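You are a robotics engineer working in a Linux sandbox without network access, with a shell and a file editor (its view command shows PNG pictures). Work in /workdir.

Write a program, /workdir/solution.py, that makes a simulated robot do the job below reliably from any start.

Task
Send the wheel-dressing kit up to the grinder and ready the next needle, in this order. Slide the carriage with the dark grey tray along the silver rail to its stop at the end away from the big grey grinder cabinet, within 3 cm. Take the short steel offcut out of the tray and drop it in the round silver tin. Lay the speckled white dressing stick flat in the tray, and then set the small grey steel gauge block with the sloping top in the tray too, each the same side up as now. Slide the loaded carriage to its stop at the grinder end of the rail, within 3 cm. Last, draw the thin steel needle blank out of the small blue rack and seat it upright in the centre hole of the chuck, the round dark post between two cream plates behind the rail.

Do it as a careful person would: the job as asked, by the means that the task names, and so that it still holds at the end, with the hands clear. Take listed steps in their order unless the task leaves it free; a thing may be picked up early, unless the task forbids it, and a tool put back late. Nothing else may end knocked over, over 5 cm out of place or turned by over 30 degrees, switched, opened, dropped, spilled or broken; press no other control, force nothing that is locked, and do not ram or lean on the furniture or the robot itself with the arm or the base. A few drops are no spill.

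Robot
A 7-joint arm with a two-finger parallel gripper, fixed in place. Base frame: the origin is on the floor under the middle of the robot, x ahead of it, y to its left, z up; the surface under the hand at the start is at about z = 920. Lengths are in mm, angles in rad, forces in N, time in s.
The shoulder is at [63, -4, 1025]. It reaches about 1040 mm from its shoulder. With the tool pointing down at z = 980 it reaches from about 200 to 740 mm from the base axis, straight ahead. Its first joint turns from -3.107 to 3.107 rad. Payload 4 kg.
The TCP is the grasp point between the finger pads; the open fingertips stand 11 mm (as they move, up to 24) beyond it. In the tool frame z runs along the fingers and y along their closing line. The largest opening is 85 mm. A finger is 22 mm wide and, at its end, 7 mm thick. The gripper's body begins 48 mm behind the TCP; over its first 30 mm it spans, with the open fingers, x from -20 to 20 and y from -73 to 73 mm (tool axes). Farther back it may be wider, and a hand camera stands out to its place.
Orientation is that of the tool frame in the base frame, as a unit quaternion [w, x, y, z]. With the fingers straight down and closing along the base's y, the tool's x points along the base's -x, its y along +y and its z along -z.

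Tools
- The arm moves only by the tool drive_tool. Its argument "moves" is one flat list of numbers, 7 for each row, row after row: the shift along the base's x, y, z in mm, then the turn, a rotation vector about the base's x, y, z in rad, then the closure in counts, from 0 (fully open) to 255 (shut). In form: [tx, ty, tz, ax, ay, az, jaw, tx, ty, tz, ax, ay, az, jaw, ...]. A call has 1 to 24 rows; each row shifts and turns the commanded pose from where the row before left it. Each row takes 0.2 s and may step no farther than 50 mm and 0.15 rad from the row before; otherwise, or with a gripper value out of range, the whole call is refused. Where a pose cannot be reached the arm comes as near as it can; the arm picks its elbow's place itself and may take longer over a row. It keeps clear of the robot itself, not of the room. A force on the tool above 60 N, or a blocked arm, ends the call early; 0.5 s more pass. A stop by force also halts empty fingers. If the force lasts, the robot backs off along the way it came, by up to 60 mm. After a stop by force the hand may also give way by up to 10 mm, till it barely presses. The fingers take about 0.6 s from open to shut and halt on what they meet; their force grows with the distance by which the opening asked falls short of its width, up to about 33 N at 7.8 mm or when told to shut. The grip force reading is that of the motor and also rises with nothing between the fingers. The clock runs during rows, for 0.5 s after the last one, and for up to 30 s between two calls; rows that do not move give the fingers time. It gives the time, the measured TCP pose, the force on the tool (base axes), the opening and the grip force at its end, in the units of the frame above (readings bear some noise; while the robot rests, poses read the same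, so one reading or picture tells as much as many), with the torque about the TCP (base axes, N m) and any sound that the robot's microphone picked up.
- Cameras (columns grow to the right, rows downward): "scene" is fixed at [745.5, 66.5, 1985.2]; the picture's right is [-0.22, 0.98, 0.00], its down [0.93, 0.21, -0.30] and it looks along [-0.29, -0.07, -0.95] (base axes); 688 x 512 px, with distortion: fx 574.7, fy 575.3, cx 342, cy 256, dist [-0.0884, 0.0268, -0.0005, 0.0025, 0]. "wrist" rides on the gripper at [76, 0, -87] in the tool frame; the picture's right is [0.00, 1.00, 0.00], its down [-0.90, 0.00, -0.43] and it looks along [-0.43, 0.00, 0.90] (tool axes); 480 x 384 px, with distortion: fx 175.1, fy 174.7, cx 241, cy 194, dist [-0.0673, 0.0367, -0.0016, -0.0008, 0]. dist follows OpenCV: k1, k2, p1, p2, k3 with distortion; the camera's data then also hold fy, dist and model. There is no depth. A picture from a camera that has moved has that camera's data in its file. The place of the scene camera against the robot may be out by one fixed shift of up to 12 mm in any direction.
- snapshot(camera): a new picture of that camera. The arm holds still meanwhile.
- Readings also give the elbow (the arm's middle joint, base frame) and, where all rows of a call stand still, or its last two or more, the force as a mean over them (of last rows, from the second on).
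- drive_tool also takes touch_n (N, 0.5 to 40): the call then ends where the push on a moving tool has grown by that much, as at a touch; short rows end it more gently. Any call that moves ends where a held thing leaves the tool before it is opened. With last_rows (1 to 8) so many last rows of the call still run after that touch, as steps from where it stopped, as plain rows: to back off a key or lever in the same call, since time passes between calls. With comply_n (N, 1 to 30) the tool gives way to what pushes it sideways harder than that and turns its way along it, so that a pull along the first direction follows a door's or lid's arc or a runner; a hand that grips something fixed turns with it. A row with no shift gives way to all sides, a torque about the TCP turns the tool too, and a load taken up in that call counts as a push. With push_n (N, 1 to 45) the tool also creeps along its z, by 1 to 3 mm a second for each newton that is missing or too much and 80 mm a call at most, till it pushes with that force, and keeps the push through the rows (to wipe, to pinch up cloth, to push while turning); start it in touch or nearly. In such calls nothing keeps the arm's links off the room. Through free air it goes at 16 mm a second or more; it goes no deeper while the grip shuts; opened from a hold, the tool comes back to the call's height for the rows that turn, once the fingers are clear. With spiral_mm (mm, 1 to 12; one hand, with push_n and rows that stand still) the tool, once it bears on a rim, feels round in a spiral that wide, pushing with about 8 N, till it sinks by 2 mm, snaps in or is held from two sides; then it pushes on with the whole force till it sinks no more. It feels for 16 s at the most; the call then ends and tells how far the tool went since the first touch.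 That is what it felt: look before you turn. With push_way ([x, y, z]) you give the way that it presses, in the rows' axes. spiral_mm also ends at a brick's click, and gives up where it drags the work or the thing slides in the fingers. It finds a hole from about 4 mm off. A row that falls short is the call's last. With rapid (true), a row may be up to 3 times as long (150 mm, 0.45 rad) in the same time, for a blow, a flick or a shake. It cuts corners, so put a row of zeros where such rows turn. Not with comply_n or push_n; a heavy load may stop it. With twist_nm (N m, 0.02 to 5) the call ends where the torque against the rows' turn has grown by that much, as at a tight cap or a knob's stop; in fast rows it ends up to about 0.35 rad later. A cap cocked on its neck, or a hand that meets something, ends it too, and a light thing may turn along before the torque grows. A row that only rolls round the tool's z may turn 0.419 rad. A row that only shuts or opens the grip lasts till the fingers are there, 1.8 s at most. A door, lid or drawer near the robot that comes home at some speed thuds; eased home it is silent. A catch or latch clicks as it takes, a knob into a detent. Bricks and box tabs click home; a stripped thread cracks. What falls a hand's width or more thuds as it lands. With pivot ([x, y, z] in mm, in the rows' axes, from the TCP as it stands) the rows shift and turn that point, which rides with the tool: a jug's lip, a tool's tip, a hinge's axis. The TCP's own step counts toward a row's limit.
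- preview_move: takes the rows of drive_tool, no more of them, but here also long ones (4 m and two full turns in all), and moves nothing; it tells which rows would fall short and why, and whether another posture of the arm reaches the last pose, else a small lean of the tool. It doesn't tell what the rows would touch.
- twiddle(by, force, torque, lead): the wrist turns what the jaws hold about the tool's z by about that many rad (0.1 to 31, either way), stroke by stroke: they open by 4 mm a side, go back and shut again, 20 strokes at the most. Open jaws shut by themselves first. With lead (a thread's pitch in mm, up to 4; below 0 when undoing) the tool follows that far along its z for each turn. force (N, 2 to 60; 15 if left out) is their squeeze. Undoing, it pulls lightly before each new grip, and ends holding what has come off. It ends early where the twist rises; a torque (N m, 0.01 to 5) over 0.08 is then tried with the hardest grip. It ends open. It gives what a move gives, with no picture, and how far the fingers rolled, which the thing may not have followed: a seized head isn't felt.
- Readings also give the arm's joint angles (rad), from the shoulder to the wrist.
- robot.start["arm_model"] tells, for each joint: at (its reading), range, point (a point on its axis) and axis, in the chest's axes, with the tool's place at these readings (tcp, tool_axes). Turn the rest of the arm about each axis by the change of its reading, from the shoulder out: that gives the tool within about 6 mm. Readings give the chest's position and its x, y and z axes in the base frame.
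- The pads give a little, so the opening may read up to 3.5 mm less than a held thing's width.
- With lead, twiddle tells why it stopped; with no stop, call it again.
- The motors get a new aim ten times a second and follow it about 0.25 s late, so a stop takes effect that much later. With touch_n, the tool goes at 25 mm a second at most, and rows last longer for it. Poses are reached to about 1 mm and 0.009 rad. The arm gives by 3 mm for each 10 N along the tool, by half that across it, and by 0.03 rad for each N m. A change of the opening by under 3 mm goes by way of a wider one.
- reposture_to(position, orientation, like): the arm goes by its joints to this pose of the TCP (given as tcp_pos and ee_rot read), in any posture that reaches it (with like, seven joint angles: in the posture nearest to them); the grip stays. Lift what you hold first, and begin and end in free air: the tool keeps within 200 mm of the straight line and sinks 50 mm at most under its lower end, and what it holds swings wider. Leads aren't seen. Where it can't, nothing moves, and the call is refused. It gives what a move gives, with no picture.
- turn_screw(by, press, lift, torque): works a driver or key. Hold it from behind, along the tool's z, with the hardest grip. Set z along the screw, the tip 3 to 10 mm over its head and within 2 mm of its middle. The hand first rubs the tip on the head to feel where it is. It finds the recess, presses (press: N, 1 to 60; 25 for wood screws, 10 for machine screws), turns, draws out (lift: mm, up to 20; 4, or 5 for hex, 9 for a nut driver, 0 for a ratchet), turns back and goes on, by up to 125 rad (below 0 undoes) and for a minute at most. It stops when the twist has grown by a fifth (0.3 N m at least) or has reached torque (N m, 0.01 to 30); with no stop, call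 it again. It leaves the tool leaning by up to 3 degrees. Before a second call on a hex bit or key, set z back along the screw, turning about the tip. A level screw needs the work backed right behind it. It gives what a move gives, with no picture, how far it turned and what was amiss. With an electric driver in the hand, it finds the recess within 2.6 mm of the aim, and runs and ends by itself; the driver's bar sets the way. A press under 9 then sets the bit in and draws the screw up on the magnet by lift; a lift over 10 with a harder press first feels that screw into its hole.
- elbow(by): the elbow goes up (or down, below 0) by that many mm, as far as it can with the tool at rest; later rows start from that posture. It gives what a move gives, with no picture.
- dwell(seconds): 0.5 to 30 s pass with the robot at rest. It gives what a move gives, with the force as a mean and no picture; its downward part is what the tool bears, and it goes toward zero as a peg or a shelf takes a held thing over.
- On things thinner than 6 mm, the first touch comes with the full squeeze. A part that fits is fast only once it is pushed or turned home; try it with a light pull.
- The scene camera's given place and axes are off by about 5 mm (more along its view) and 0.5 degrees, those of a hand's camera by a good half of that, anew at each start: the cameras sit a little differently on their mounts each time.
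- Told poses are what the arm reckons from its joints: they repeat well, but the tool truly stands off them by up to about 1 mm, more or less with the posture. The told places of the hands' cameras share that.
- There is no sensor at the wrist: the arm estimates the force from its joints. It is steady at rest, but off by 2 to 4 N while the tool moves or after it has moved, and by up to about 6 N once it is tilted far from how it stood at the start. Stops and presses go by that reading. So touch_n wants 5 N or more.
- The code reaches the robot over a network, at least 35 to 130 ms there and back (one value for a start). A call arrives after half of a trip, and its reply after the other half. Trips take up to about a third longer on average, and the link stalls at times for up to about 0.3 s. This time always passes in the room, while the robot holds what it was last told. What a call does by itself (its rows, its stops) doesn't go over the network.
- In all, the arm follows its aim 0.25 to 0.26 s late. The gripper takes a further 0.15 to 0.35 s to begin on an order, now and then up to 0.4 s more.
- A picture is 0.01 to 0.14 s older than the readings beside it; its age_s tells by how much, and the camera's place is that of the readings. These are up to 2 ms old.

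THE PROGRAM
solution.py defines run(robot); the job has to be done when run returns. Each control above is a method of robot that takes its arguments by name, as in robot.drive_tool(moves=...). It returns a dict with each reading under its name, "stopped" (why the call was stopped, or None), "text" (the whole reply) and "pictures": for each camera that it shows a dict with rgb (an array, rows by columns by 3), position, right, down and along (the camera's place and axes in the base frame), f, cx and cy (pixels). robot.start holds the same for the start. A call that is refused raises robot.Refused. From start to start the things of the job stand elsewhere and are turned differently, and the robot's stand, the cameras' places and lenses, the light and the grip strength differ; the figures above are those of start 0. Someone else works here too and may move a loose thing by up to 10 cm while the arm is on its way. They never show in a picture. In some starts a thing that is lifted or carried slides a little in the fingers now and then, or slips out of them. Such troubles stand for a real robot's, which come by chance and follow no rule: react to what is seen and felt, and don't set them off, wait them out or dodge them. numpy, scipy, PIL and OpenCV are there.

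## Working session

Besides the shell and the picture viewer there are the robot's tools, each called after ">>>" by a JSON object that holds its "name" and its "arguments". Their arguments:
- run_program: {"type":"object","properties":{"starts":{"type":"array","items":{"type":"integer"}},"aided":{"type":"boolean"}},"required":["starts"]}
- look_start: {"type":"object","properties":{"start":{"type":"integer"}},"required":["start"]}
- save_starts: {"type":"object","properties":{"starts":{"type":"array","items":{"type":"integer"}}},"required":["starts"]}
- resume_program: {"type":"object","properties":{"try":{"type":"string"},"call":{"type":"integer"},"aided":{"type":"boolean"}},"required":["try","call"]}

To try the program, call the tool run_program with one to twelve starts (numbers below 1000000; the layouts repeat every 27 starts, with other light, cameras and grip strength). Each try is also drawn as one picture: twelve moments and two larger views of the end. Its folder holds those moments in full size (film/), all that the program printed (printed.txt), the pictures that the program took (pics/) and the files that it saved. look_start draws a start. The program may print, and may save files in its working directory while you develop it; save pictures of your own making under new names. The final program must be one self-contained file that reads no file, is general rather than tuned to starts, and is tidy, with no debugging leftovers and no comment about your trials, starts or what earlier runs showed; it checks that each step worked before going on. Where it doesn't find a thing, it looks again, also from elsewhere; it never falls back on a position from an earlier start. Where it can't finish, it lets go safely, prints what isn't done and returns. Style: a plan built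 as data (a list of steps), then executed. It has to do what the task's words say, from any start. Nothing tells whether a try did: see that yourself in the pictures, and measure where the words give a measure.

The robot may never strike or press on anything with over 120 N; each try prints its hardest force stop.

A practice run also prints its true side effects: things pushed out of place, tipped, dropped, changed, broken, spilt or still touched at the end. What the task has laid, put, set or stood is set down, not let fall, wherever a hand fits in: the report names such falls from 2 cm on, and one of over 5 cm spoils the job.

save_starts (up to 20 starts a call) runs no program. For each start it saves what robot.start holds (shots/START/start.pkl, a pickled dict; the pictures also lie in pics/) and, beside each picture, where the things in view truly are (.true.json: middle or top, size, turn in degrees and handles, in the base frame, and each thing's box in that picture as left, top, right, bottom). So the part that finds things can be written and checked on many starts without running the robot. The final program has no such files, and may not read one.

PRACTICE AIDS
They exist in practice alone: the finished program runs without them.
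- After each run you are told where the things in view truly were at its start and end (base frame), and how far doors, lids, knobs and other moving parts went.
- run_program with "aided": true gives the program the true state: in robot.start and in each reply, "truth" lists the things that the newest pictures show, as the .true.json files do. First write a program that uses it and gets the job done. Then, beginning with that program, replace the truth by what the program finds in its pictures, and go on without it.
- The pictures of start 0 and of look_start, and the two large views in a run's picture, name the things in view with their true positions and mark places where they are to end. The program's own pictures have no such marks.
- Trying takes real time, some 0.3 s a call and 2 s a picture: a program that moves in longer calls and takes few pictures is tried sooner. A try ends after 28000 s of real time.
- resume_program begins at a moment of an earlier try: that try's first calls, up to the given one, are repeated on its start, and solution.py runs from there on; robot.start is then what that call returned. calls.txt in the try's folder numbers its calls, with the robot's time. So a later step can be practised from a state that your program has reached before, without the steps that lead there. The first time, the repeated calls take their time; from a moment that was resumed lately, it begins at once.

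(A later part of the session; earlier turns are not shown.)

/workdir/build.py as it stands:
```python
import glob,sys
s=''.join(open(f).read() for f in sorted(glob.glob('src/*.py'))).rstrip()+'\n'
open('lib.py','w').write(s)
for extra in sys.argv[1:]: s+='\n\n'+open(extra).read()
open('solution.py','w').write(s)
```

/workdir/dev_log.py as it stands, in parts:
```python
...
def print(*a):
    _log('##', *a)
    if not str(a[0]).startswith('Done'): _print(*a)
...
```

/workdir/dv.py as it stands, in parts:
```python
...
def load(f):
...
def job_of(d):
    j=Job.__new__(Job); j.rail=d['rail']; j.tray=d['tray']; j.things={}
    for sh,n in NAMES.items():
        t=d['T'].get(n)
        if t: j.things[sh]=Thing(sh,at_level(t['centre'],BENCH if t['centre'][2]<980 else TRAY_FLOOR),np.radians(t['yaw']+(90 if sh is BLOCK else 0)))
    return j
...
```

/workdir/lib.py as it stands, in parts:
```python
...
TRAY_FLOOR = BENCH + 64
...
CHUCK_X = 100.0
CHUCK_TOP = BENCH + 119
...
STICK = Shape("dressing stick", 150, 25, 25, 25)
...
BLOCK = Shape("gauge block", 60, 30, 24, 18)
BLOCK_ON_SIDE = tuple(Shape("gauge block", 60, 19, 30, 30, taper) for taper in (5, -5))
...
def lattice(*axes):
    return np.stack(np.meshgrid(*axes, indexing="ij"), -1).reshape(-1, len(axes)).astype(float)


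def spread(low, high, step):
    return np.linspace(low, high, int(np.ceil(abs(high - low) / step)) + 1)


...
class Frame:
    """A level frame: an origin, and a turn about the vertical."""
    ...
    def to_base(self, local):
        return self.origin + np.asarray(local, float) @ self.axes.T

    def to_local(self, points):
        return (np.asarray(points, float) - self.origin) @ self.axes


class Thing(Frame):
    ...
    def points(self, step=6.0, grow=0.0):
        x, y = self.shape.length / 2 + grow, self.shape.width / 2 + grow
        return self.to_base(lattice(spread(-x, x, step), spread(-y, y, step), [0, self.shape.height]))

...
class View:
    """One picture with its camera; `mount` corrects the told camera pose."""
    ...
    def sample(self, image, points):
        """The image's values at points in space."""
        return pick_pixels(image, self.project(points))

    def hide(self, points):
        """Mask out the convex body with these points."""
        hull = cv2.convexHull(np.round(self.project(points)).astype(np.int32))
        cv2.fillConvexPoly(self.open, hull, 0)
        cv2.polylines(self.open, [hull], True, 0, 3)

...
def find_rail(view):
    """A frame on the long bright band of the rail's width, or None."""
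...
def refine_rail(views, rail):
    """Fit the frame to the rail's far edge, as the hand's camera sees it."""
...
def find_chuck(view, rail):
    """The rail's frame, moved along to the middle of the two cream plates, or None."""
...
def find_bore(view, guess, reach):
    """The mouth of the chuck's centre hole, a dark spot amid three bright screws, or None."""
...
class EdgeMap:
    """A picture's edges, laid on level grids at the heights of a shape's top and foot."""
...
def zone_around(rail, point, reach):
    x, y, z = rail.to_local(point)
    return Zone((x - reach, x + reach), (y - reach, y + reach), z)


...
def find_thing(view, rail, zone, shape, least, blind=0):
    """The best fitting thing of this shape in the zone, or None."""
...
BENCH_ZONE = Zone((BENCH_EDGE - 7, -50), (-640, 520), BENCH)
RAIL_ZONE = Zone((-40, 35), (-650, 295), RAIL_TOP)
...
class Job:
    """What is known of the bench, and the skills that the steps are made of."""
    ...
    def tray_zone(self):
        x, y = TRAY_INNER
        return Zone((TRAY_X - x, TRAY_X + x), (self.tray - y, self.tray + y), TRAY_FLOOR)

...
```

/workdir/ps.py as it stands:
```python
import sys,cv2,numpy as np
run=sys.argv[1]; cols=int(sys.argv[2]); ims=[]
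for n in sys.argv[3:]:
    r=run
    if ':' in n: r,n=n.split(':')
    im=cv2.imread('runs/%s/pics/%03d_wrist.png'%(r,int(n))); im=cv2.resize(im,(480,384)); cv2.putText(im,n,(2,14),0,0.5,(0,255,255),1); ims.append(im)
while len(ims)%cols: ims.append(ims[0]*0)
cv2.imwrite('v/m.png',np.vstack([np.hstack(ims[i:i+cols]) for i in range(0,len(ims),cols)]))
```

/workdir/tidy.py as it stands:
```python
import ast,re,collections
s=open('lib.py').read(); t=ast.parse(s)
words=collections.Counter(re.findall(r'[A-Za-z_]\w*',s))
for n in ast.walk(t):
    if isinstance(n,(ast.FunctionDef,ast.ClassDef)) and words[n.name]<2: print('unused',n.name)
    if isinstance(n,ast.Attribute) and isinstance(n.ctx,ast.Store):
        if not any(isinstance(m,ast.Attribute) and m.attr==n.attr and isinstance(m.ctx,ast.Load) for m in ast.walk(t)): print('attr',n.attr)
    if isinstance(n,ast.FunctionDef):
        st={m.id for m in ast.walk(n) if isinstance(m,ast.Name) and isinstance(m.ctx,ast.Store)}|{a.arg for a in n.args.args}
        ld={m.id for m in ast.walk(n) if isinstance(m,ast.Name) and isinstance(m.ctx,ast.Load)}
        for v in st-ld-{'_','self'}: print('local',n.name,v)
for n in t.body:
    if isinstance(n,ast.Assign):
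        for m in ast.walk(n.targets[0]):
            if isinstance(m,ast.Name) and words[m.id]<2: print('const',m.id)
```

```bash
cd /workdir && sed -n 1580,1871p solution.py
```

```text
    """Draw the needle up until it is seen to be clear of the rack; if it has slid far, stand it back."""
    arm = job.arm
    for lift in (RACK_DEPTH + DRAWN_GAP, DRAWN_GAP):
        arm.shift(axis * lift, 8)
        if not needle_at_mouth(arm.hand_view(), place, axis):
            return
        job.tip = job.tip + job.downward * DRAWN_GAP
    arm.shift(-axis * RACK_DEPTH, 2.0, touch=6)
    arm.open_to(30)
    arm.shift(UP * HOVER)
    raise Setback("the needle slid in the fingers and did not come out of the rack")


def locate_fallen_needle(job):
    """Look along the bench for thin lines, and at each from several sides, until one proves to be the needle."""
    _cable_chain, *hidden = job.machine()
    for view in job.sweep(NEEDLE):
        for _ in range(3):
            parts = [find_rod(view, job.rail, zone, NEEDLE_PART, [c for c in hidden if c.top > zone.floor + 1], 0.55)
                     for zone in (BENCH_ZONE, RAIL_ZONE)]
            part = max(filter(None, parts), key=lambda thing: thing.score, default=None)
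            if part is None:
                break
            rot = tool_rot(job.arm.bearing(part.origin) + wrap(part.yaw - job.arm.bearing(part.origin), np.pi))
            sides = [job.look_down(part.to_base([0, y, 0]), BENCH + 160, rot) for y in (-55, 0, 55)]
            rod = fit_needle([view] + sides, part)
            if rod.score > 0.45:
                return rod
            hidden.append(part.column())
    raise Setback("the needle is nowhere to be seen")


def needle_grasps(rod, ends, pitches, butts, cants, bites):
    """Ways to take a lying needle with the fingers' corners, as (cost, position, attitude, grip, tip)."""
    for end, pitch, butt, cant, bite, aside in product(ends, pitches, butts, cants, bites, (0, -3, 3, -6, 6)):
        way = end * rod.way
        across = turn(way * cant) @ unit(np.cross(UP, way))
        axes = np.stack([way, across, np.cross(way, across)], 1)
        rot = axes @ tool_rot(0, pitch - np.pi / 2)
        grip = rod.middle + across * aside - way * (NEEDLE.length / 2 - butt)
        pos = grip - bite * axes[:, 2] - rot @ [-FINGER_HALF, 0, finger_reach(0)]
        cost = 2 * np.arccos(-rot[2, 2]) + 4 * abs(pitch - pitches[0]) + abs(butt - butts[0]) / 20
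        yield cost + 4 * abs(cant) + 10 / bite + aside ** 2 / 6, pos, rot, grip, grip + way * (NEEDLE.length - butt)


def best_needle_grasp(job, options, sink):
    """The best of these grasps, or None if the hand would sink deeper than that into something in all."""
    others, best, lowest = job.obstacles(), None, np.inf
    for cost, pos, rot, grip, tip in sorted(options, key=lambda option: option[0]):
        if cost >= lowest:
            break
        hand = pos + hand_points(NEEDLE_OPENING) @ rot.T
        if hand[:, 2].min() < BENCH - 1 or not all(job.arm.reaches(pos + UP * z, rot) for z in (0, 2 * HOVER)):
            continue
        cost += (12 - clearance(hand + UP * 8, others, 12)) ** 2 / 12 + 8 * job.misses_near(pos, 20)
        if cost < lowest and min(clearance(hand + UP * z, others, 2) for z in (sink, HOVER / 2, HOVER)) > 1:
            best, lowest = (pos, rot, grip, tip), cost
    return best


def working_grasp(job, rod):
    """A grasp near the top of a needle that lies flat, with its lower end in the camera's view; or None."""
    return best_needle_grasp(job, needle_grasps(rod, [1], (0.7, 0.85), (35, 25, 15), [0], [NEEDLE.width / 2]), -6)


def any_grasp(job, rod):
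    butts, cants = (60, 45, 75, 30, 90, 14, 106), spread(-0.5, 0.5, 0.25)
    return best_needle_grasp(job, needle_grasps(rod, (-1, 1), (1.15, 1.0, 0.8), butts, cants, (1.5, 4, 7)), 5)


def flat_needle(middle, way):
    return Rod(at_level(middle, BENCH + NEEDLE.width / 2), unit(at_level(way, 0)), 1.0)


def lift_needle(job, rod, pos, rot, grip, tip):
    """Come down astride the needle; the fingers bear lightly on what it lies on, lest they ride over it."""
    arm = job.arm
    arm.open_to(NEEDLE_OPENING)
    job.travel(pos + UP * HOVER, rot)
    job.missed.append(pos)
    touched = arm.lower(pos[2] + 8) or arm.lower(pos[2] - 6, 1.0, 6)
    if arm.pos[2] > pos[2] + 6:
        raise Setback("the fingers met something beside the needle")
    if touched:
        arm.shift(-UP * 2.3)
    close_on_needle(job, grip, tip, rod.way)
    arm.shift(UP * HOVER, 8)


def lower_end_first(job, rod):
    """The fallen needle, pointing to its lower end: it falls as it hung, and topples the way that it was carried."""
    pos, rot = job.arm.parted
    carried = pos - job.taken[NEEDLE][0]
    likely = rot @ job.downward - carried / max(2 * np.linalg.norm(carried), 100)
    return rod._replace(way=rod.way if rod.way @ at_level(likely, 0) > 0 else -rod.way)


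def pick_fallen_needle(job):
    """Take the needle with a working grasp; where it lies awkwardly, lay it on the open bench first."""
    for _ in range(3):
        rod = lower_end_first(job, locate_fallen_needle(job))
        if rod.middle[2] < BENCH + 7:
            rod = flat_needle(rod.middle, rod.way)
            grasp = working_grasp(job, rod)
            if grasp and len(job.missed) < 2:
                return lift_needle(job, rod, *grasp)
        grasp = any_grasp(job, rod)
        if grasp is None:
            raise Setback("the hand does not fit around the needle")
        lift_needle(job, rod, *grasp)
        job.lay_aside(np.pi / 2, lambda place, rot: working_grasp(job, flat_needle(place.origin, rot @ job.downward)))
    raise Setback("the needle does not come to lie flat and free")


def take_needle(job):
    """Get the needle into the hand: from the rack, or from where it has fallen."""
    standing = locate_needle(job)
    if standing:
        draw_needle(job, *standing)
    elif NEEDLE in job.taken:
        pick_fallen_needle(job)
    else:
        raise Setback("no needle is to be seen in the rack")


def hang_needle(job, yaws, target):
    """A pose in which the held needle hangs plumb; `target` tells where its end goes for a tool's attitude."""
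    arm, (out, _, down) = job.arm, job.tip - job.grip
    for yaw in yaws:
        rot = tool_rot(yaw, np.arctan2(out, down))
        pos = target(rot) - rot @ job.tip
        if arm.reaches(pos, rot) and arm.reaches(pos - UP * 60, rot):
            return pos, rot
    raise Setback("the arm cannot hold the needle plumb there")


def lay_needle_down(job):
    """Lay a needle that has swung in the fingers on the open bench, which presses it flat, to be taken anew."""
    arm, lying = job.arm, Rod(UP * NEEDLE.width / 2, heading(0), 1.0)
    _, pos, rot, *_ = next(needle_grasps(lying, [1], [0.7], [35], [0], [NEEDLE.width / 2]))
    withdraw(job)
    arm.held = arm.held._replace(pos=pos, rot=rot)
    job.lay_aside(np.pi / 2)
    raise Setback("the needle did not hang in the fingers as it should")


def tip_met(job, level):
    """The needle's end has touched this level: note that it is there, on its line of sight, and lift it off."""
    arm = job.arm
    job.tip = (extend_to(arm.pos + arm.rot @ arm.eye, arm.pos + arm.rot @ job.tip, level) - arm.pos) @ arm.rot
    arm.shift(UP * 20, 6)
    out, _, down = job.tip - job.grip
    if not (55 < np.hypot(out, down) < 145 and 0.22 < np.arctan2(out, down) < 1.1):
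        lay_needle_down(job)


def sight_tip(job, length_known):
    """Measure where the held needle ends, with the bright rail behind it; by touch too, if it has moved much."""
    arm, known, backdrop = job.arm, job.tip, job.rail.to_base([0, -20, RAIL_TOP])
    for slid in (0, 15, 35, -12):
        job.tip = known + unit(known - job.grip) * slid
        pos, rot = hang_needle(job, job.rail.yaw + np.arange(1.95, 2.9, 0.15),
                               lambda r: extend_to(backdrop, backdrop + r @ (job.tip - arm.eye), RAIL_TOP + 42))
        job.travel(pos, rot, pos[2])
        view, tip = arm.hand_view(), arm.pos + arm.rot @ job.tip
        seen = find_tip(view, job.rail, tip)
        if seen is not None and abs((seen - arm.pos) @ arm.rot[:, 1]) < 4.5:
            break
    else:
        lay_needle_down(job)
    if length_known or np.linalg.norm(seen - tip) < 3:
        seen = view.at_height(seen, tip[2])
    else:
        sight = seen - view.pos
        seen = view.pos + sight * np.linalg.norm((tip - view.pos)[:2]) / np.linalg.norm(sight[:2])
    job.tip = (seen - arm.pos) @ arm.rot
    if np.linalg.norm(job.tip - known) > 12:
        arm.shift(at_level(backdrop - seen, 0))
        arm.lower(arm.pos[2] - 75, 1.5, 6)
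        tip_met(job, RAIL_TOP)


def aim_needle(job, nudge):
    """Bring the needle's end just over the chuck's hole, or by `nudge` beside it."""
    arm = job.arm
    for aside in ([0, 0, 20], [0, 14, 20], [8, -8, 35]):
        pos, rot = hang_needle(job, arm.bearing(job.bore) + np.arange(2.7, 1.1, -0.25), lambda _: job.bore + aside)
        arm.follow((at_level(arm.pos, pos[2]), arm.leaned(at_level(arm.pos, pos[2]), arm.rot)), (pos, rot), step=20)
        bore = find_bore(arm.hand_view(), job.bore, 10)
        if bore is not None:
            break
    else:
        raise Setback("the chuck's hole cannot be made out")
    job.bore = bore
    for _ in range(3):
        miss = bore + job.rail.axes @ [*nudge, 8] - (arm.pos + arm.rot @ job.tip)
        if np.linalg.norm(miss * [1, 1, 0.2]) < 0.4:
            break
        arm.shift(miss, 4)


def insert_needle(job):
    """Lower the needle into the hole; where it meets the chuck's face, that tells its length better."""
    arm = job.arm
    for number, nudge in enumerate(NUDGES):
        if number % 3 == 0:
            sight_tip(job, length_known=number > 0)
        aim_needle(job, nudge)
        arm.lower(arm.pos[2] - 20, 1.0, 6) or arm.lower(arm.pos[2] - 36, 2.0, 7)
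        if (arm.pos + arm.rot @ job.tip)[2] < CHUCK_TOP - 18:
            return
        tip_met(job, CHUCK_TOP)
    raise Setback("the needle does not go into the chuck")


def seat_needle(job):
    arm = job.arm
    if not arm.held:
        if NEEDLE in job.taken and needle_seated(job):
            return
        take_needle(job)
    try:
        insert_needle(job)
        arm.part()
    finally:
        if not arm.held:
            arm.open_to(25)
            arm.shift(UP * 75 - heading(arm.bearing(arm.pos)) * 35, 15)


def needle_seated(job):
    return find_upright(list(job.chuck_views()), [job.bore])[3] > 0.34


def withdraw(job):
    job.travel(job.rail.to_base(REST), job.arm.rot)


def hands_clear(job):
    return job.arm.held is None and job.arm.pos[2] > TRAVEL_Z


# ---------------------------------------------------------------- the plan

Step = namedtuple("Step", "text act check args", defaults=[()])

PLAN = [
    Step("look over the bench", survey, surveyed),
    Step("slide the carriage to its stop away from the grinder", slide_carriage, carriage_at_stop, (AWAY,)),
    Step("drop the offcut in the tin", scrap_offcut, offcut_in_tin),
    Step("lay the dressing stick in the tray", load_tray, lies_in_tray, (STICK, (-21, 24))),
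    Step("set the gauge block in the tray", load_tray, lies_in_tray, (BLOCK, (18, -66))),
    Step("slide the carriage to its stop at the grinder", slide_carriage, kit_at_stop, (TO_GRINDER,)),
    Step("seat the needle in the chuck", seat_needle, needle_seated),
    Step("take the hand away", withdraw, hands_clear),
]
ATTEMPTS = 10


def attempt(job, step):
    for number in range(ATTEMPTS):
        try:
            if number:
                job.back_off()
            step.act(job, *step.args)
            if step.check(job, *step.args):
                return True
            print(f"{step.text}: the check failed")
        except (Setback, job.arm.robot.Refused) as trouble:
            print(f"{step.text}: {trouble}")
    return False


def give_up(job):
    try:
        job.back_off()
        if job.arm.held:
            job.put_back()
        if job.rail:
            withdraw(job)
    except (Setback, job.arm.robot.Refused) as trouble:
        print(f"While letting go: {trouble}")


def run(robot):
    job = Job(robot)
    for number, step in enumerate(PLAN):
        if not attempt(job, step):
            give_up(job)
            print("Not done: " + "; ".join(left.text for left in PLAN[number:]))
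            return
        print(f"Done: {step.text}")
```

```bash
cd /workdir && cat dv.py | head -60; cat t31.py | head -60; cat dev_log.py; cat runs/044_start2025/calls.txt | sed -n 100,125p; cat runs/044_start2025/pics/113_wrist.json
```

```text
import pickle,cv2,numpy as np
from lib import *
np.set_printoptions(precision=2,suppress=True,linewidth=200)
def load(f):
    d=pickle.load(open(f,'rb')); pic=dict(d['pic']); pic['rgb']=cv2.imdecode(pic['rgb'],1)
    v=View(pic,d['mount'] if d['cam']=='wrist' else None)
    if d['cam']=='wrist':
        for box in hand_boxes(d['width'])[0]:
            v.hide(d['pos']+lattice(*[spread(*s,15) for s in box])@d['rot'].T)
    d['view']=v
    if d['rail'] is not None: d['rail']=Frame(*d['rail'])
    return d
NAMES = {RACK:'blue needle rack',TIN:'scrap tin',STICK:'white dressing stick',BLOCK:'angle gauge block',CARDS:'banded card pack'}
def job_of(d):
    j=Job.__new__(Job); j.rail=d['rail']; j.tray=d['tray']; j.things={}
    for sh,n in NAMES.items():
        t=d['T'].get(n)
        if t: j.things[sh]=Thing(sh,at_level(t['centre'],BENCH if t['centre'][2]<980 else TRAY_FLOOR),np.radians(t['yaw']+(90 if sh is BLOCK else 0)))
    return j
def crop(v,t,txt,r=50,k=1.5):
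    im=cv2.cvtColor((255*(v.rgb/255)**0.7).astype(np.uint8),cv2.COLOR_RGB2BGR)
    for e in (-1,1): cv2.circle(im,tuple(int(a) for a in v.project(t.to_base([e*t.shape.length/2,0,t.shape.face]))),4,(0,0,255),1)
    im=cv2.resize(cv2.getRectSubPix(im,(2*r,2*r),tuple(float(a) for a in v.project(t.origin))),None,fx=k,fy=k)
    cv2.putText(im,txt,(2,11),0,0.4,(0,255,255),1); return im
def sheet(ims,cols,out='v/m.png'):
    if not ims: ims=[np.zeros((20,20,3),np.uint8)]
    while len(ims)%cols: ims.append(np.zeros_like(ims[0]))
    cv2.imwrite(out,np.vstack([np.hstack(ims[i:i+cols]) for i in range(0,len(ims),cols)]))
class _R: pass
def arm_of(d,start=0):
    r=_R(); r.start=pickle.load(open('shots/%d/start.pkl'%start,'rb')); a=Arm(r)
    a.reading=dict(r.start,tcp_pos=d['pos'],ee_rot=np.roll(Rotation.from_matrix(d['rot']).as_quat(),1),width=d['width']); return a
from dv import *
d=load('runs/031_start79/v241.pkl'); j=job_of(d); j.arm=arm_of(d,79); j.taken={}; j.missed=[]; j.mouth=np.array([416,162,965.])
j.things={RACK:Thing(RACK,[450,164,920],0)}
for shape in (STICK,BLOCK,BLOCK_ON_SIDE[0]):
  for tray in (83,ASIDE):
    j.tray=tray
    for a in (0,.15,.4):
        s=''
        for x in range(-70,-115,-4):
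            t=Thing(shape,j.rail.to_base([x,120,BENCH]),np.pi/2+a)
            if j.rail.to_local(t.points())[:,0].max()>-56: s+=' '; continue
            try: j.plan_grasp(t); s+='o'
            except Setback: s+='X'
        print(shape.name,tray,a,s,sep='\t')
import pickle as _pk, time as _tm, traceback as _tb
np.set_printoptions(precision=2, suppress=True, linewidth=200)
_T = {}; _L = []; _J = []
_NAMES = {RACK:'blue needle rack',TIN:'scrap tin',STICK:'white dressing stick',BLOCK:'angle gauge block',OFFCUT:'steel offcut',CARDS:'banded card pack',NEEDLE:'needle blank'}
_NAMES.update({s: 'angle gauge block' for s in BLOCK_ON_SIDE})
_print = print
def _log(*a): _L.append(' '.join(str(x) for x in a))
def print(*a):
    _log('##', *a)
    if not str(a[0]).startswith('Done'): _print(*a)
class _Spy:
    def __init__(s, r):
        s.r = r; s.start = r.start; s.Refused = r.Refused; s.n = 0; s.note(r.start)
    def note(s, out):
        for t in out.get('truth') or []: _T[t['name']] = t
    def __getattr__(s, name):
        def call(**kw):
            out = getattr(s.r, name)(**kw); s.n += 1; s.note(out)
            if name == 'snapshot':
                j = _J[0]; pic = dict(out['pictures'][kw['camera']]); pic['rgb'] = cv2.imencode('.png', pic['rgb'])[1]
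                _pk.dump(dict(pic=pic, cam=kw['camera'], mount=j.arm.mount, pos=j.arm.pos, rot=j.arm.rot, width=j.arm.width, T=dict(_T), rail=j.rail and (j.rail.origin, j.rail.yaw), tray=j.tray, held=j.arm.held and (j.arm.held.shape.name, *j.arm.held[1:4])), open('v%03d.pkl' % s.n, 'wb'))
                _log(s.n, 'snap', kw['camera'], *[(t['name'][-6:], t['centre'], t['yaw'], t['tilt']) for t in out.get('truth') or [] if j.arm.held and t['name'] == _NAMES[j.arm.held.shape]])
            elif 'tcp_pos' in out:
                m = np.reshape(kw.get('moves', [0] * 7), (-1, 7))
                _log(s.n, name[:5], len(m), m[:, :3].sum(0).round(1), int(m[-1, 6]), {k: v for k, v in kw.items() if k not in ('moves', 'like', 'position', 'orientation')} or '', 't', out['clock'], 'p', out['tcp_pos'], 'F', out['ft_force'], 'w', out['width'], 'q3', out['joint angles'][2], 'e', np.int32(out['elbow']), (out['stopped'] or '')[:60], *[l for l in out['text'].splitlines() if 'sound' in l or 'heard' in l])
                if out['elbow'][1] < -200 and out['elbow'][2] < 1360 and out['elbow'][0] < 200: print('ELBOW', s.n, out['elbow'])
            return out
        return call
_init = Job.__init__
def _init2(s, r): _init(s, r); _J.append(s)
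Job.__init__ = _init2
_find_thing = find_thing
def find_thing(view, rail, zone, shape, *a, **k):
    t = _find_thing(view, rail, zone, shape, *a, **k)
    if t or zone.xs[1] - zone.xs[0] < 30:
        tr = _T.get(_NAMES.get(shape))
        _log('    saw', shape.name, *([t.origin.round(1), round(np.degrees(t.yaw) % 180), round(float(t.score), 2), 'err', (t.origin - tr['centre'])[:2].round(1) if tr else ''] if t else ['NOTHING']))
    return t
_find_rod = find_rod
def find_rod(view, rail, zone, shape, *a, **k):
    t = _find_rod(view, rail, zone, shape, *a, **k)
    tr = _T.get(_NAMES.get(shape))
    if t or zone.xs[1] - zone.xs[0] < 70: _log('    saw', shape.name, *([t.origin.round(1), round(np.degrees(t.yaw) % 180), round(float(t.score), 2), 'err', (t.origin - tr['centre'])[:2].round(1) if tr else ''] if t else ['NOTHING']))
    return t
_cy = Job.carry
def _cy2(s, *a):
    _cy(s, *a)
    if _T and s.arm.held.shape is not OFFCUT: s.arm.hand_view()
Job.carry = _cy2
_pg = Job.plan_grasp
def _pg2(s, t):
    g = _pg(s, t); _log('    grasp', g.pos, 'z', g.rot[:, 2], 'y', g.rot[:, 1], g.opening, g.hold.pos, 'gap', round(clearance(g.pos + hand_points(g.opening) @ g.rot.T, s.obstacles(t.origin[2], t.shape)), 1)); return g
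Job.plan_grasp = _pg2
def _wrap(name):
    f = globals()[name]
    def g(*a, **k):
        r = f(*a, **k); _log('   ', name, r if name != 'find_upright' else r[3], *(['tip', _J[0].tip] if r is None else []), _T.get('needle blank') if name == 'fit_needle' else ''); return r
    globals()[name] = g
for _n in 'find_tip find_bore find_upright sight_tip aim_needle find_tray fit_needle close_on_needle'.split(): _wrap(_n)
_run = run
def run(robot):
    t = _tm.process_time(); w = _tm.time()
    try: _run(_Spy(robot))
    except Exception: _log(_tb.format_exc()); _print('CRASH', _tb.format_exc()[-150:])
    finally:
        j = _J[0]; _log('cpu', _tm.process_time() - t, 'wall', _tm.time() - w, 'rail', j.rail and (j.rail.to_base([CHUCK_X, 0, 0]), j.rail.yaw), j.tray, j.arm.mount)
        open('log.txt', 'w').write('\n'.join(_L) + '\n')
_follow = Arm.follow
def _follow2(s, *w, **k):
    j = _J[0]
    if j.rail:
        tall = [c for c in j.machine() if c.top > 1000]
        r = min(clearance(p + hand_points(s.width) @ q.T, tall, 12) for p, q in s.path([(s.pos, s.rot), *w], 25))
        if r < 12: print('TIGHT', round(r, 1), s.pos, w[-1][0])
    return _follow(s, *w, **k)
Arm.follow = _follow2
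100 267.6 s snapshot
101 274.9 s drive_tool
102 275.0 s snapshot
103 282.5 s drive_tool
104 282.6 s snapshot
105 290.9 s drive_tool
106 290.9 s snapshot
107 299.5 s drive_tool
108 299.6 s snapshot
109 305.1 s drive_tool
110 305.2 s snapshot
111 312.6 s drive_tool
112 312.7 s snapshot
113 318.7 s drive_tool
114 318.8 s snapshot
115 325.8 s drive_tool
116 325.9 s snapshot
117 334.4 s drive_tool
118 334.4 s snapshot
119 344.0 s drive_tool
120 344.0 s snapshot
121 350.1 s drive_tool
122 350.2 s snapshot
123 354.7 s snapshot
124 370.0 s drive_tool
125 370.1 s snapshot
{"position": [653.2, 165.8, 1195.6], "right": [0.9954, -0.0953, -0.0066], "down": [-0.0858, -0.9221, 0.3772], "along": [-0.0421, -0.375, -0.9261], "f": 175.1, "cx": 241.0, "cy": 194.0, "fy": 174.7, "dist": [-0.0673, 0.0367, -0.0016, -0.0008, 0], "model": "radial", "age_s": 0.097}
```

```bash
cd /workdir && python3 ps.py 044_start2025 3 239 242 253 257 259 264 276 287 290 293 305 307; sed -n 236,312p runs/044_start2025/calls.txt | cut -c1-150
```

```text
236 743.8 s drive_tool
237 745.1 s drive_tool
238 746.7 s drive_tool
239 761.7 s drive_tool
240 765.7 s drive_tool
241 768.2 s drive_tool
242 769.0 s drive_tool
243 769.9 s drive_tool
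244 771.1 s drive_tool
245 771.2 s snapshot
246 771.4 s snapshot
247 782.4 s drive_tool
248 782.5 s snapshot
249 788.3 s drive_tool
250 793.0 s drive_tool
251 793.1 s snapshot
252 795.8 s drive_tool
253 797.6 s drive_tool
254 798.5 s drive_tool
255 805.3 s drive_tool
256 807.3 s drive_tool
257 810.1 s drive_tool
258 812.2 s drive_tool
259 814.0 s drive_tool
260 815.1 s drive_tool
261 816.5 s drive_tool
262 816.6 s snapshot
263 827.6 s drive_tool
264 827.7 s snapshot
265 829.5 s drive_tool
266 830.7 s drive_tool
267 832.3 s drive_tool
268 856.9 s drive_tool
269 860.8 s drive_tool
270 862.9 s drive_tool
271 863.7 s drive_tool
272 864.7 s drive_tool
273 865.9 s drive_tool
274 866.0 s snapshot
275 871.1 s drive_tool
276 871.2 s snapshot
277 875.9 s drive_tool
278 876.0 s snapshot
279 878.7 s drive_tool
280 878.8 s snapshot
281 880.0 s drive_tool
282 880.1 s snapshot
283 881.3 s drive_tool
284 881.4 s snapshot
285 883.6 s drive_tool
286 885.6 s drive_tool
287 887.0 s drive_tool
288 887.1 s snapshot
289 890.9 s drive_tool
290 891.9 s drive_tool
291 893.7 s drive_tool
292 895.9 s drive_tool
293 896.0 s snapshot
294 898.9 s drive_tool
295 900.0 s elbow
296 901.0 s drive_tool
297 901.0 s snapshot
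298 903.7 s drive_tool
299 904.9 s drive_tool
300 905.0 s snapshot
301 906.5 s drive_tool
302 907.3 s drive_tool
303 908.1 s drive_tool
304 912.7 s drive_tool
305 917.0 s drive_tool
306 918.8 s drive_tool
307 920.6 s drive_tool
308 922.4 s drive_tool
309 924.6 s drive_tool
310 924.7 s snapshot
311 926.1 s drive_tool
312 926.2 s snapshot
```

```bash
cd /workdir && cat > t32.py <<'EOF'
import json,glob,sys
from dv import *
def pv(f):
    pic=json.load(open(f[:-4]+'.json')); pic['rgb']=cv2.cvtColor(cv2.imread(f),cv2.COLOR_BGR2RGB); return View(pic)
def rail_of(run):
    fs=sorted(glob.glob('runs/%s/pics/*.png'%run))
    sc=[f for f in fs if 'scene' in f][1]; ov=pv(sc)
    rail=find_chuck(ov,find_rail(ov))
    ws=[pv(f) for f in fs if 'wrist' in f and f>sc][:4]
    r=refine_rail(ws[:3],rail)
    b=find_bore(ws[3],r.to_base([CHUCK_X,0,CHUCK_TOP]),35)
    return Frame(r.to_base([0,r.to_local(b)[1],0]),r.yaw)
if __name__=='__main__':
    import lib
    run='044_start2025'
    rail=rail_of(run); print(rail.origin,rail.yaw)
    j=Job.__new__(Job); j.rail=rail; j.tray=83
    lr=lib.looks_right
    for n in (113,115,118,120,123,126,239,242,253,257):
        v=pv('runs/%s/pics/%03d_wrist.png'%(run,n))
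        lib.looks_right=lambda *a:True
        s=find_thing(v,rail,j.tray_zone(),STICK,0.5)
        if s: v.hide(s.points(30,1))
        t=find_thing(v,rail,j.tray_zone(),BLOCK,0)
        if t:
            x,y=25,8
            face=t.to_base(lattice(spread(-x,x,1),spread(-y,y,1),[18]))
            print(n,rail.to_local(t.origin),round(t.yaw-rail.yaw,2),round(float(t.score),2),lr(v,rail,t),np.percentile(v.sample(v.grey,face),[2,25,70]))
EOF
python3 t32.py; grep -n "def tray_zone" -A6 lib.py
```

```text
[637.   117.37   0.  ] 0.00039821373054640523
113 [ 15.   47.5 984. ] 1.57 0.58 True [71.22 74.73 86.78]
115 [-24.2  56.2 984. ] 1.5 0.45 True [140.21 195.43 220.14]
118 [ 14.7  47.2 984. ] 1.54 0.5 True [ 70.67  82.87 120.14]
120 [ 15.1  47.2 984. ] 1.56 0.58 True [67.89 71.07 81.52]
123 [ 13.5  47.6 984. ] 1.35 0.33 False [49.32 53.33 76.73]
126 [  4.2  51.8 984. ] 0.12 0.27 True [21.22 87.43 98.5 ]
242 [-26.9  154.67 984.  ] 1.56 0.5 True [115.87 156.2  184.54]
253 [ 23.4  -8.7 984. ] 2.4 0.23 False [18.92 26.27 28.83]
962:    def tray_zone(self):
963-        x, y = TRAY_INNER
964-        return Zone((TRAY_X - x, TRAY_X + x), (self.tray - y, self.tray + y), TRAY_FLOOR)
965-
966-    def tray_walls(self):
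967-        (x, y), (far_x, far_y), frame = TRAY_INNER, TRAY_OUTER, self.tray_frame()
968-        return [Column(frame, xs, ys, TRAY_RIM) for side in (-1, 1) for xs, ys in
```

View /workdir/v/m.png

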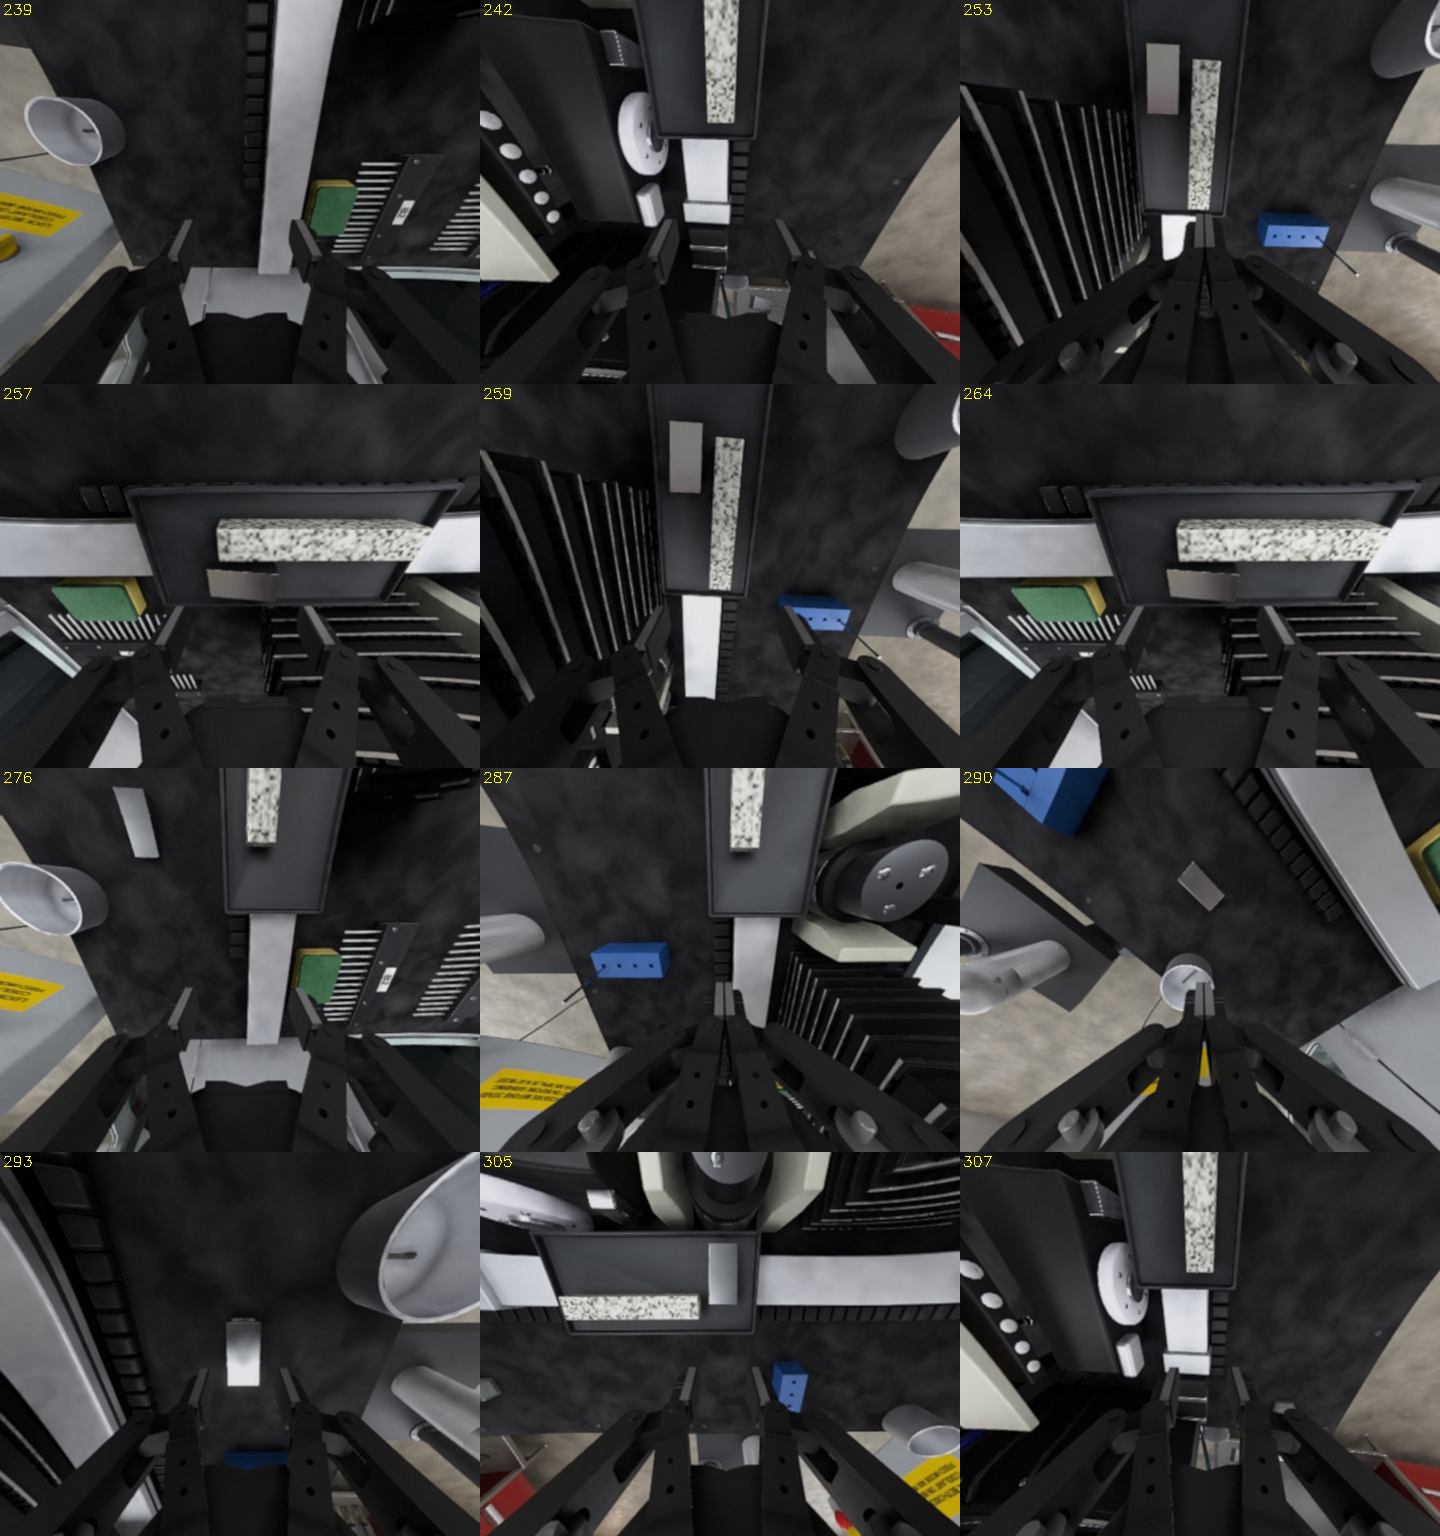

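```bash
cd /workdir && nproc; for r in $(ls runs | cut -d_ -f1 | sort -u); do echo -n "$r:$(ls runs/${r}_*/v*.pkl 2>/dev/null | wc -l) "; done; echo; python3 - <<'EOF'
import pickle,glob
for r in range(20,45):
    fs=sorted(glob.glob('runs/%03d_*/v*.pkl'%r))
    if fs: print(r,len(glob.glob('runs/%03d_*'%r)),bool(pickle.load(open(fs[-1],'rb'))['T']),end='; ')
EOF
```

```text
2
003:0 008:0 009:24 010:13 011:18 012:191 013:215 014:144 015:397 016:456 017:279 018:271 019:261 020:438 021:360 022:184 023:289 024:297 025:0 026:0 027:0 028:263 029:420 030:466 031:616 032:109 033:98 034:438 035:56 036:431 037:87 038:31 039:0 040:0 041:197 042:139 043:0 044:0 
20 6 True; 21 8 True; 22 7 True; 23 8 False; 24 8 True; 28 6 True; 29 4 True; 30 4 True; 31 8 False; 32 6 True; 33 4 True; 34 8 True; 35 2 True; 36 8 True; 37 3 True; 38 1 True; 41 6 True; 42 6 True; 
```

```bash
cd /workdir && cat > t33.py <<'EOF'
import glob,sys,random
from dv import *
fs=[f for r in (24,28,29,30,34,36,41,42) for f in sorted(glob.glob('runs/%03d_*/v*.pkl'%r))][int(sys.argv[1])::2]
out=[]
for f in fs:
    d=pickle.load(open(f,'rb'))
    if d['cam']!='wrist' or d['held'] or d['tray'] is None or d['pos'][2]<1085 or d['pos'][2]>1130: continue
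    b=d['T'].get('angle gauge block')
    if not b or b['tilt']>10: continue
    if np.linalg.norm(np.array(d['pic']['position'][:2])-b['centre'][:2])>75: continue
    d=load(f); j=job_of(d); v=d['view']
    for sh,t in j.things.items():
        if sh is not BLOCK: v.hide(t.points(30,1))
    true=j.things[BLOCK]
    t=find_thing(v,j.rail,zone_around(j.rail,true.origin,6),BLOCK,0)
    v.hide(true.points(30,3))
    false=[find_thing(v,j.rail,z,BLOCK,0) for z in (j.tray_zone(),BENCH_ZONE,RAIL_ZONE)]
    out.append((f,true.origin[2],t.score if t else 0,[(x.score,j.rail.to_local(x.origin)) if x else (0,None) for x in false]))
pickle.dump(out,open('o33_%s.pkl'%sys.argv[1],'wb'))
EOF
(timeout 560 python3 t33.py 0 & timeout 560 python3 t33.py 1; wait); python3 - <<'EOF'
import pickle,numpy as np
np.set_printoptions(precision=2,suppress=True,linewidth=200)
o=pickle.load(open('o33_0.pkl','rb'))+pickle.load(open('o33_1.pkl','rb'))
for z in (920,984):
    s=np.sort([a[2] for a in o if a[1]==z]); print(z,len(s),s[:30],np.median(s))
for k in range(3):
    s=np.sort([a[3][k][0] for a in o])[::-1]; print('false',k,s[:20])
EOF
```

```text
920 50 [0.73 0.76 0.76 0.77 0.8  0.8  0.8  0.8  0.8  0.8  0.8  0.81 0.81 0.81 0.81 0.81 0.82 0.82 0.82 0.82 0.82 0.82 0.82 0.82 0.82 0.82 0.83 0.83 0.83 0.83] 0.8237225811150439
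984 7 [0.74 0.74 0.76 0.78 0.78 0.78 0.79] 0.7757040613135376
false 0 [0.2  0.16 0.15 0.   0.   0.   0.   0.   0.   0.   0.   0.   0.   0.   0.   0.   0.   0.   0.   0.  ]
false 1 [0.34 0.29 0.   0.   0.   0.   0.   0.   0.   0.   0.   0.   0.   0.   0.   0.   0.   0.   0.   0.  ]
false 2 [0.39 0.37 0.36 0.32 0.31 0.3  0.3  0.29 0.29 0.29 0.26 0.26 0.26 0.26 0.26 0.26 0.25 0.25 0.25 0.25]
```

```bash
cd /workdir && cat > t34.py <<'EOF'
from t32 import *
import lib
runs=[r.split('/')[1] for k in (39,40,43,44) for r in sorted(glob.glob('runs/%03d_*'%k))][int(sys.argv[1])::2]
plain=EdgeMap.falling
def either(self,angle):
    c, s = float(np.cos(angle)), float(np.sin(angle))
    top, foot = (abs(c * x + s * y) - abs(c * y - s * x) for (x, y), _ in self.levels)
    facing = c * self.to_eye[0] + s * self.to_eye[1] > 0
    fall = np.maximum(np.maximum(top, foot * facing), 0)
    return fall / (fall + 0.06), self.levels[0][1]
for run in runs:
    try: rail=rail_of(run)
    except Exception as e: print(run,'norail'); continue
    j=Job.__new__(Job); j.rail=rail
    n=0
    for f in sorted(glob.glob('runs/%s/pics/*wrist.png'%run)):
        p=rail.to_local(json.load(open(f[:-4]+'.json'))['position'])
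        if p[2]<1170: continue
        if np.hypot(p[0]-14,p[1]-25)<45: j.tray=83
        elif np.hypot(p[0]+34,p[1]+487)<25: j.tray=-517
        else: continue
        v=pv(f)
        s=find_thing(v,rail,j.tray_zone(),STICK,0.5,1)
        if not s: continue
        v.hide(s.points(30,1))
        res=[]
        for fn in (plain,either):
            EdgeMap.falling=fn
            t=find_thing(v,rail,j.tray_zone(),BLOCK,0); res.append(t)
        if res[0] or res[1]: v.hide((res[0] or res[1]).points(30,3))
        for fn in (plain,either):
            EdgeMap.falling=fn
            res.append(find_thing(v,rail,j.tray_zone(),BLOCK,0))
        EdgeMap.falling=plain
        print(run,f[-13:-10],j.tray,[round(float(t.score),2) if t else 0 for t in res],flush=True)
        n+=1
        if n>5: break
EOF
(timeout 560 python3 t34.py 0 >o1.txt & timeout 560 python3 t34.py 1 >o2.txt; wait); cat o1.txt o2.txt | sort
```

```text
039_start2000 120 83 [0.72, 0.72, 0.2, 0.33]
039_start2000 137 -517 [0.7, 0.71, 0, 0]
039_start2001 120 83 [0.77, 0.77, 0, 0.3]
039_start2001 136 -517 [0.78, 0.8, 0, 0]
039_start2002 164 83 [0.78, 0.78, 0.18, 0]
039_start2002 180 -517 [0.79, 0.79, 0, 0]
039_start2003 114 83 [0.76, 0.76, 0, 0.3]
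039_start2003 131 -517 [0.75, 0.75, 0, 0]
039_start2004 105 83 [0.73, 0.73, 0, 0.33]
039_start2004 122 -517 [0.75, 0.75, 0, 0]
039_start2005 norail
039_start2006 133 83 [0.72, 0.72, 0, 0]
039_start2006 150 -517 [0.78, 0.78, 0, 0]
039_start2007 114 83 [0.8, 0.8, 0, 0]
039_start2007 131 -517 [0.79, 0.79, 0, 0]
039_start2008 107 83 [0.75, 0.75, 0, 0]
039_start2008 124 -517 [0.75, 0.75, 0, 0]
039_start2009 102 83 [0.76, 0.76, 0, 0]
039_start2009 119 -517 [0.7, 0.72, 0, 0]
039_start2010 120 83 [0.78, 0.78, 0, 0]
039_start2010 136 -517 [0.77, 0.77, 0, 0]
039_start2011 139 83 [0.76, 0.76, 0, 0]
039_start2011 155 -517 [0.77, 0.77, 0, 0]
040_start2003 norail
043_start2012 107 83 [0.69, 0.69, 0.18, 0.31]
043_start2012 125 -517 [0.75, 0.75, 0, 0]
043_start2013 148 83 [0.71, 0.71, 0, 0.29]
043_start2013 165 -517 [0.69, 0.69, 0, 0]
043_start2014 112 83 [0.75, 0.75, 0, 0]
043_start2014 129 -517 [0.68, 0.69, 0, 0]
043_start2015 105 83 [0.75, 0.75, 0, 0]
043_start2015 122 -517 [0.78, 0.78, 0, 0]
043_start2016 102 83 [0.78, 0.78, 0, 0.39]
043_start2016 119 -517 [0.78, 0.78, 0, 0]
043_start2017 111 83 [0.76, 0.76, 0, 0.3]
043_start2017 129 -517 [0.73, 0.73, 0, 0]
043_start2018 106 83 [0.75, 0.75, 0.23, 0.34]
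043_start2018 124 -517 [0.77, 0.77, 0, 0]
043_start2019 114 83 [0.75, 0.75, 0, 0]
043_start2019 131 -517 [0.79, 0.79, 0, 0]
043_start2020 172 83 [0.77, 0.77, 0, 0]
043_start2020 188 -517 [0.76, 0.76, 0, 0]
043_start2021 192 83 [0.74, 0.74, 0, 0]
043_start2021 219 -517 [0.76, 0.76, 0, 0]
043_start2022 108 83 [0.71, 0.71, 0, 0]
043_start2022 125 -517 [0.61, 0.64, 0, 0]
043_start2023 104 83 [0.74, 0.74, 0.29, 0.4]
043_start2023 124 -517 [0.72, 0.72, 0, 0]
044_start2024 102 83 [0.76, 0.76, 0, 0]
044_start2024 120 -517 [0.77, 0.77, 0, 0]
044_start2025 113 83 [0.58, 0.58, 0, 0]
044_start2025 118 83 [0.5, 0.5, 0, 0.29]
044_start2025 120 83 [0.58, 0.58, 0, 0]
044_start2025 155 83 [0.57, 0.57, 0, 0]
044_start2025 160 83 [0.59, 0.6, 0, 0.27]
044_start2025 162 83 [0.57, 0.57, 0, 0]
044_start2026 121 83 [0, 0.4, 0, 0]
044_start2026 142 -517 [0.76, 0.76, 0, 0]
044_start2027 103 83 [0.76, 0.76, 0, 0]
044_start2027 120 -517 [0.77, 0.77, 0, 0]
044_start2028 139 83 [0.78, 0.78, 0, 0]
044_start2028 155 -517 [0.77, 0.77, 0, 0]
044_start2029 158 83 [0.74, 0.74, 0, 0]
044_start2029 174 -517 [0.71, 0.71, 0, 0]
044_start2030 108 83 [0.78, 0.78, 0, 0]
044_start2030 126 -517 [0.78, 0.78, 0, 0]
044_start2031 108 83 [0.75, 0.75, 0.22, 0]
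044_start2031 125 -517 [0.74, 0.74, 0, 0]
044_start2032 106 83 [0.77, 0.77, 0, 0]
044_start2032 123 -517 [0.76, 0.76, 0, 0]
044_start2033 226 83 [0.75, 0.75, 0, 0]
044_start2033 243 -517 [0.73, 0.77, 0, 0]
044_start2034 118 83 [0.77, 0.77, 0, 0]
044_start2034 134 -517 [0.77, 0.77, 0, 0]
044_start2035 193 83 [0.75, 0.75, 0, 0]
044_start2035 209 -517 [0.79, 0.79, 0, 0]
```

```bash
cd /workdir && f=$(grep -l "def find_block" src/*.py) && python3 - "$f" <<'EOF'
import sys
f=sys.argv[1]; s=open(f).read()
old='''    """The gauge block in the zone, on its foot or on a side, where its square ends tell its foot; or None."""
    upright, *tipped = (find_thing(view, rail, zone, shape, least) for shape in (BLOCK, *BLOCK_ON_SIDE))
'''
new='''    """The gauge block in the zone, on its foot or on a side, where its square ends tell its foot; or None.

    Its shiny top can look as dark as the tray, so a fainter outline will do there.
    """
    upright = find_thing(view, rail, zone, BLOCK, least - 0.11 * (zone.floor == TRAY_FLOOR))
    tipped = [find_thing(view, rail, zone, shape, least) for shape in BLOCK_ON_SIDE]
'''
assert s.count(old)==1
open(f,'w').write(s.replace(old,new))
EOF
python3 build.py && diff src_043/$(basename $f) $f; cmp lib.py solution.py && python3 -c "import solution" && python3 tidy.py
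```

```text
276,277c276,281
<     """The gauge block in the zone, on its foot or on a side, where its square ends tell its foot; or None."""
<     upright, *tipped = (find_thing(view, rail, zone, shape, least) for shape in (BLOCK, *BLOCK_ON_SIDE))
---
>     """The gauge block in the zone, on its foot or on a side, where its square ends tell its foot; or None.
> 
>     Its shiny top can look as dark as the tray, so a fainter outline will do there.
>     """
>     upright = find_thing(view, rail, zone, BLOCK, least - 0.11 * (zone.floor == TRAY_FLOOR))
>     tipped = [find_thing(view, rail, zone, shape, least) for shape in BLOCK_ON_SIDE]
local lies_in_tray _wish
local locate_fallen_needle _cable_chain
```

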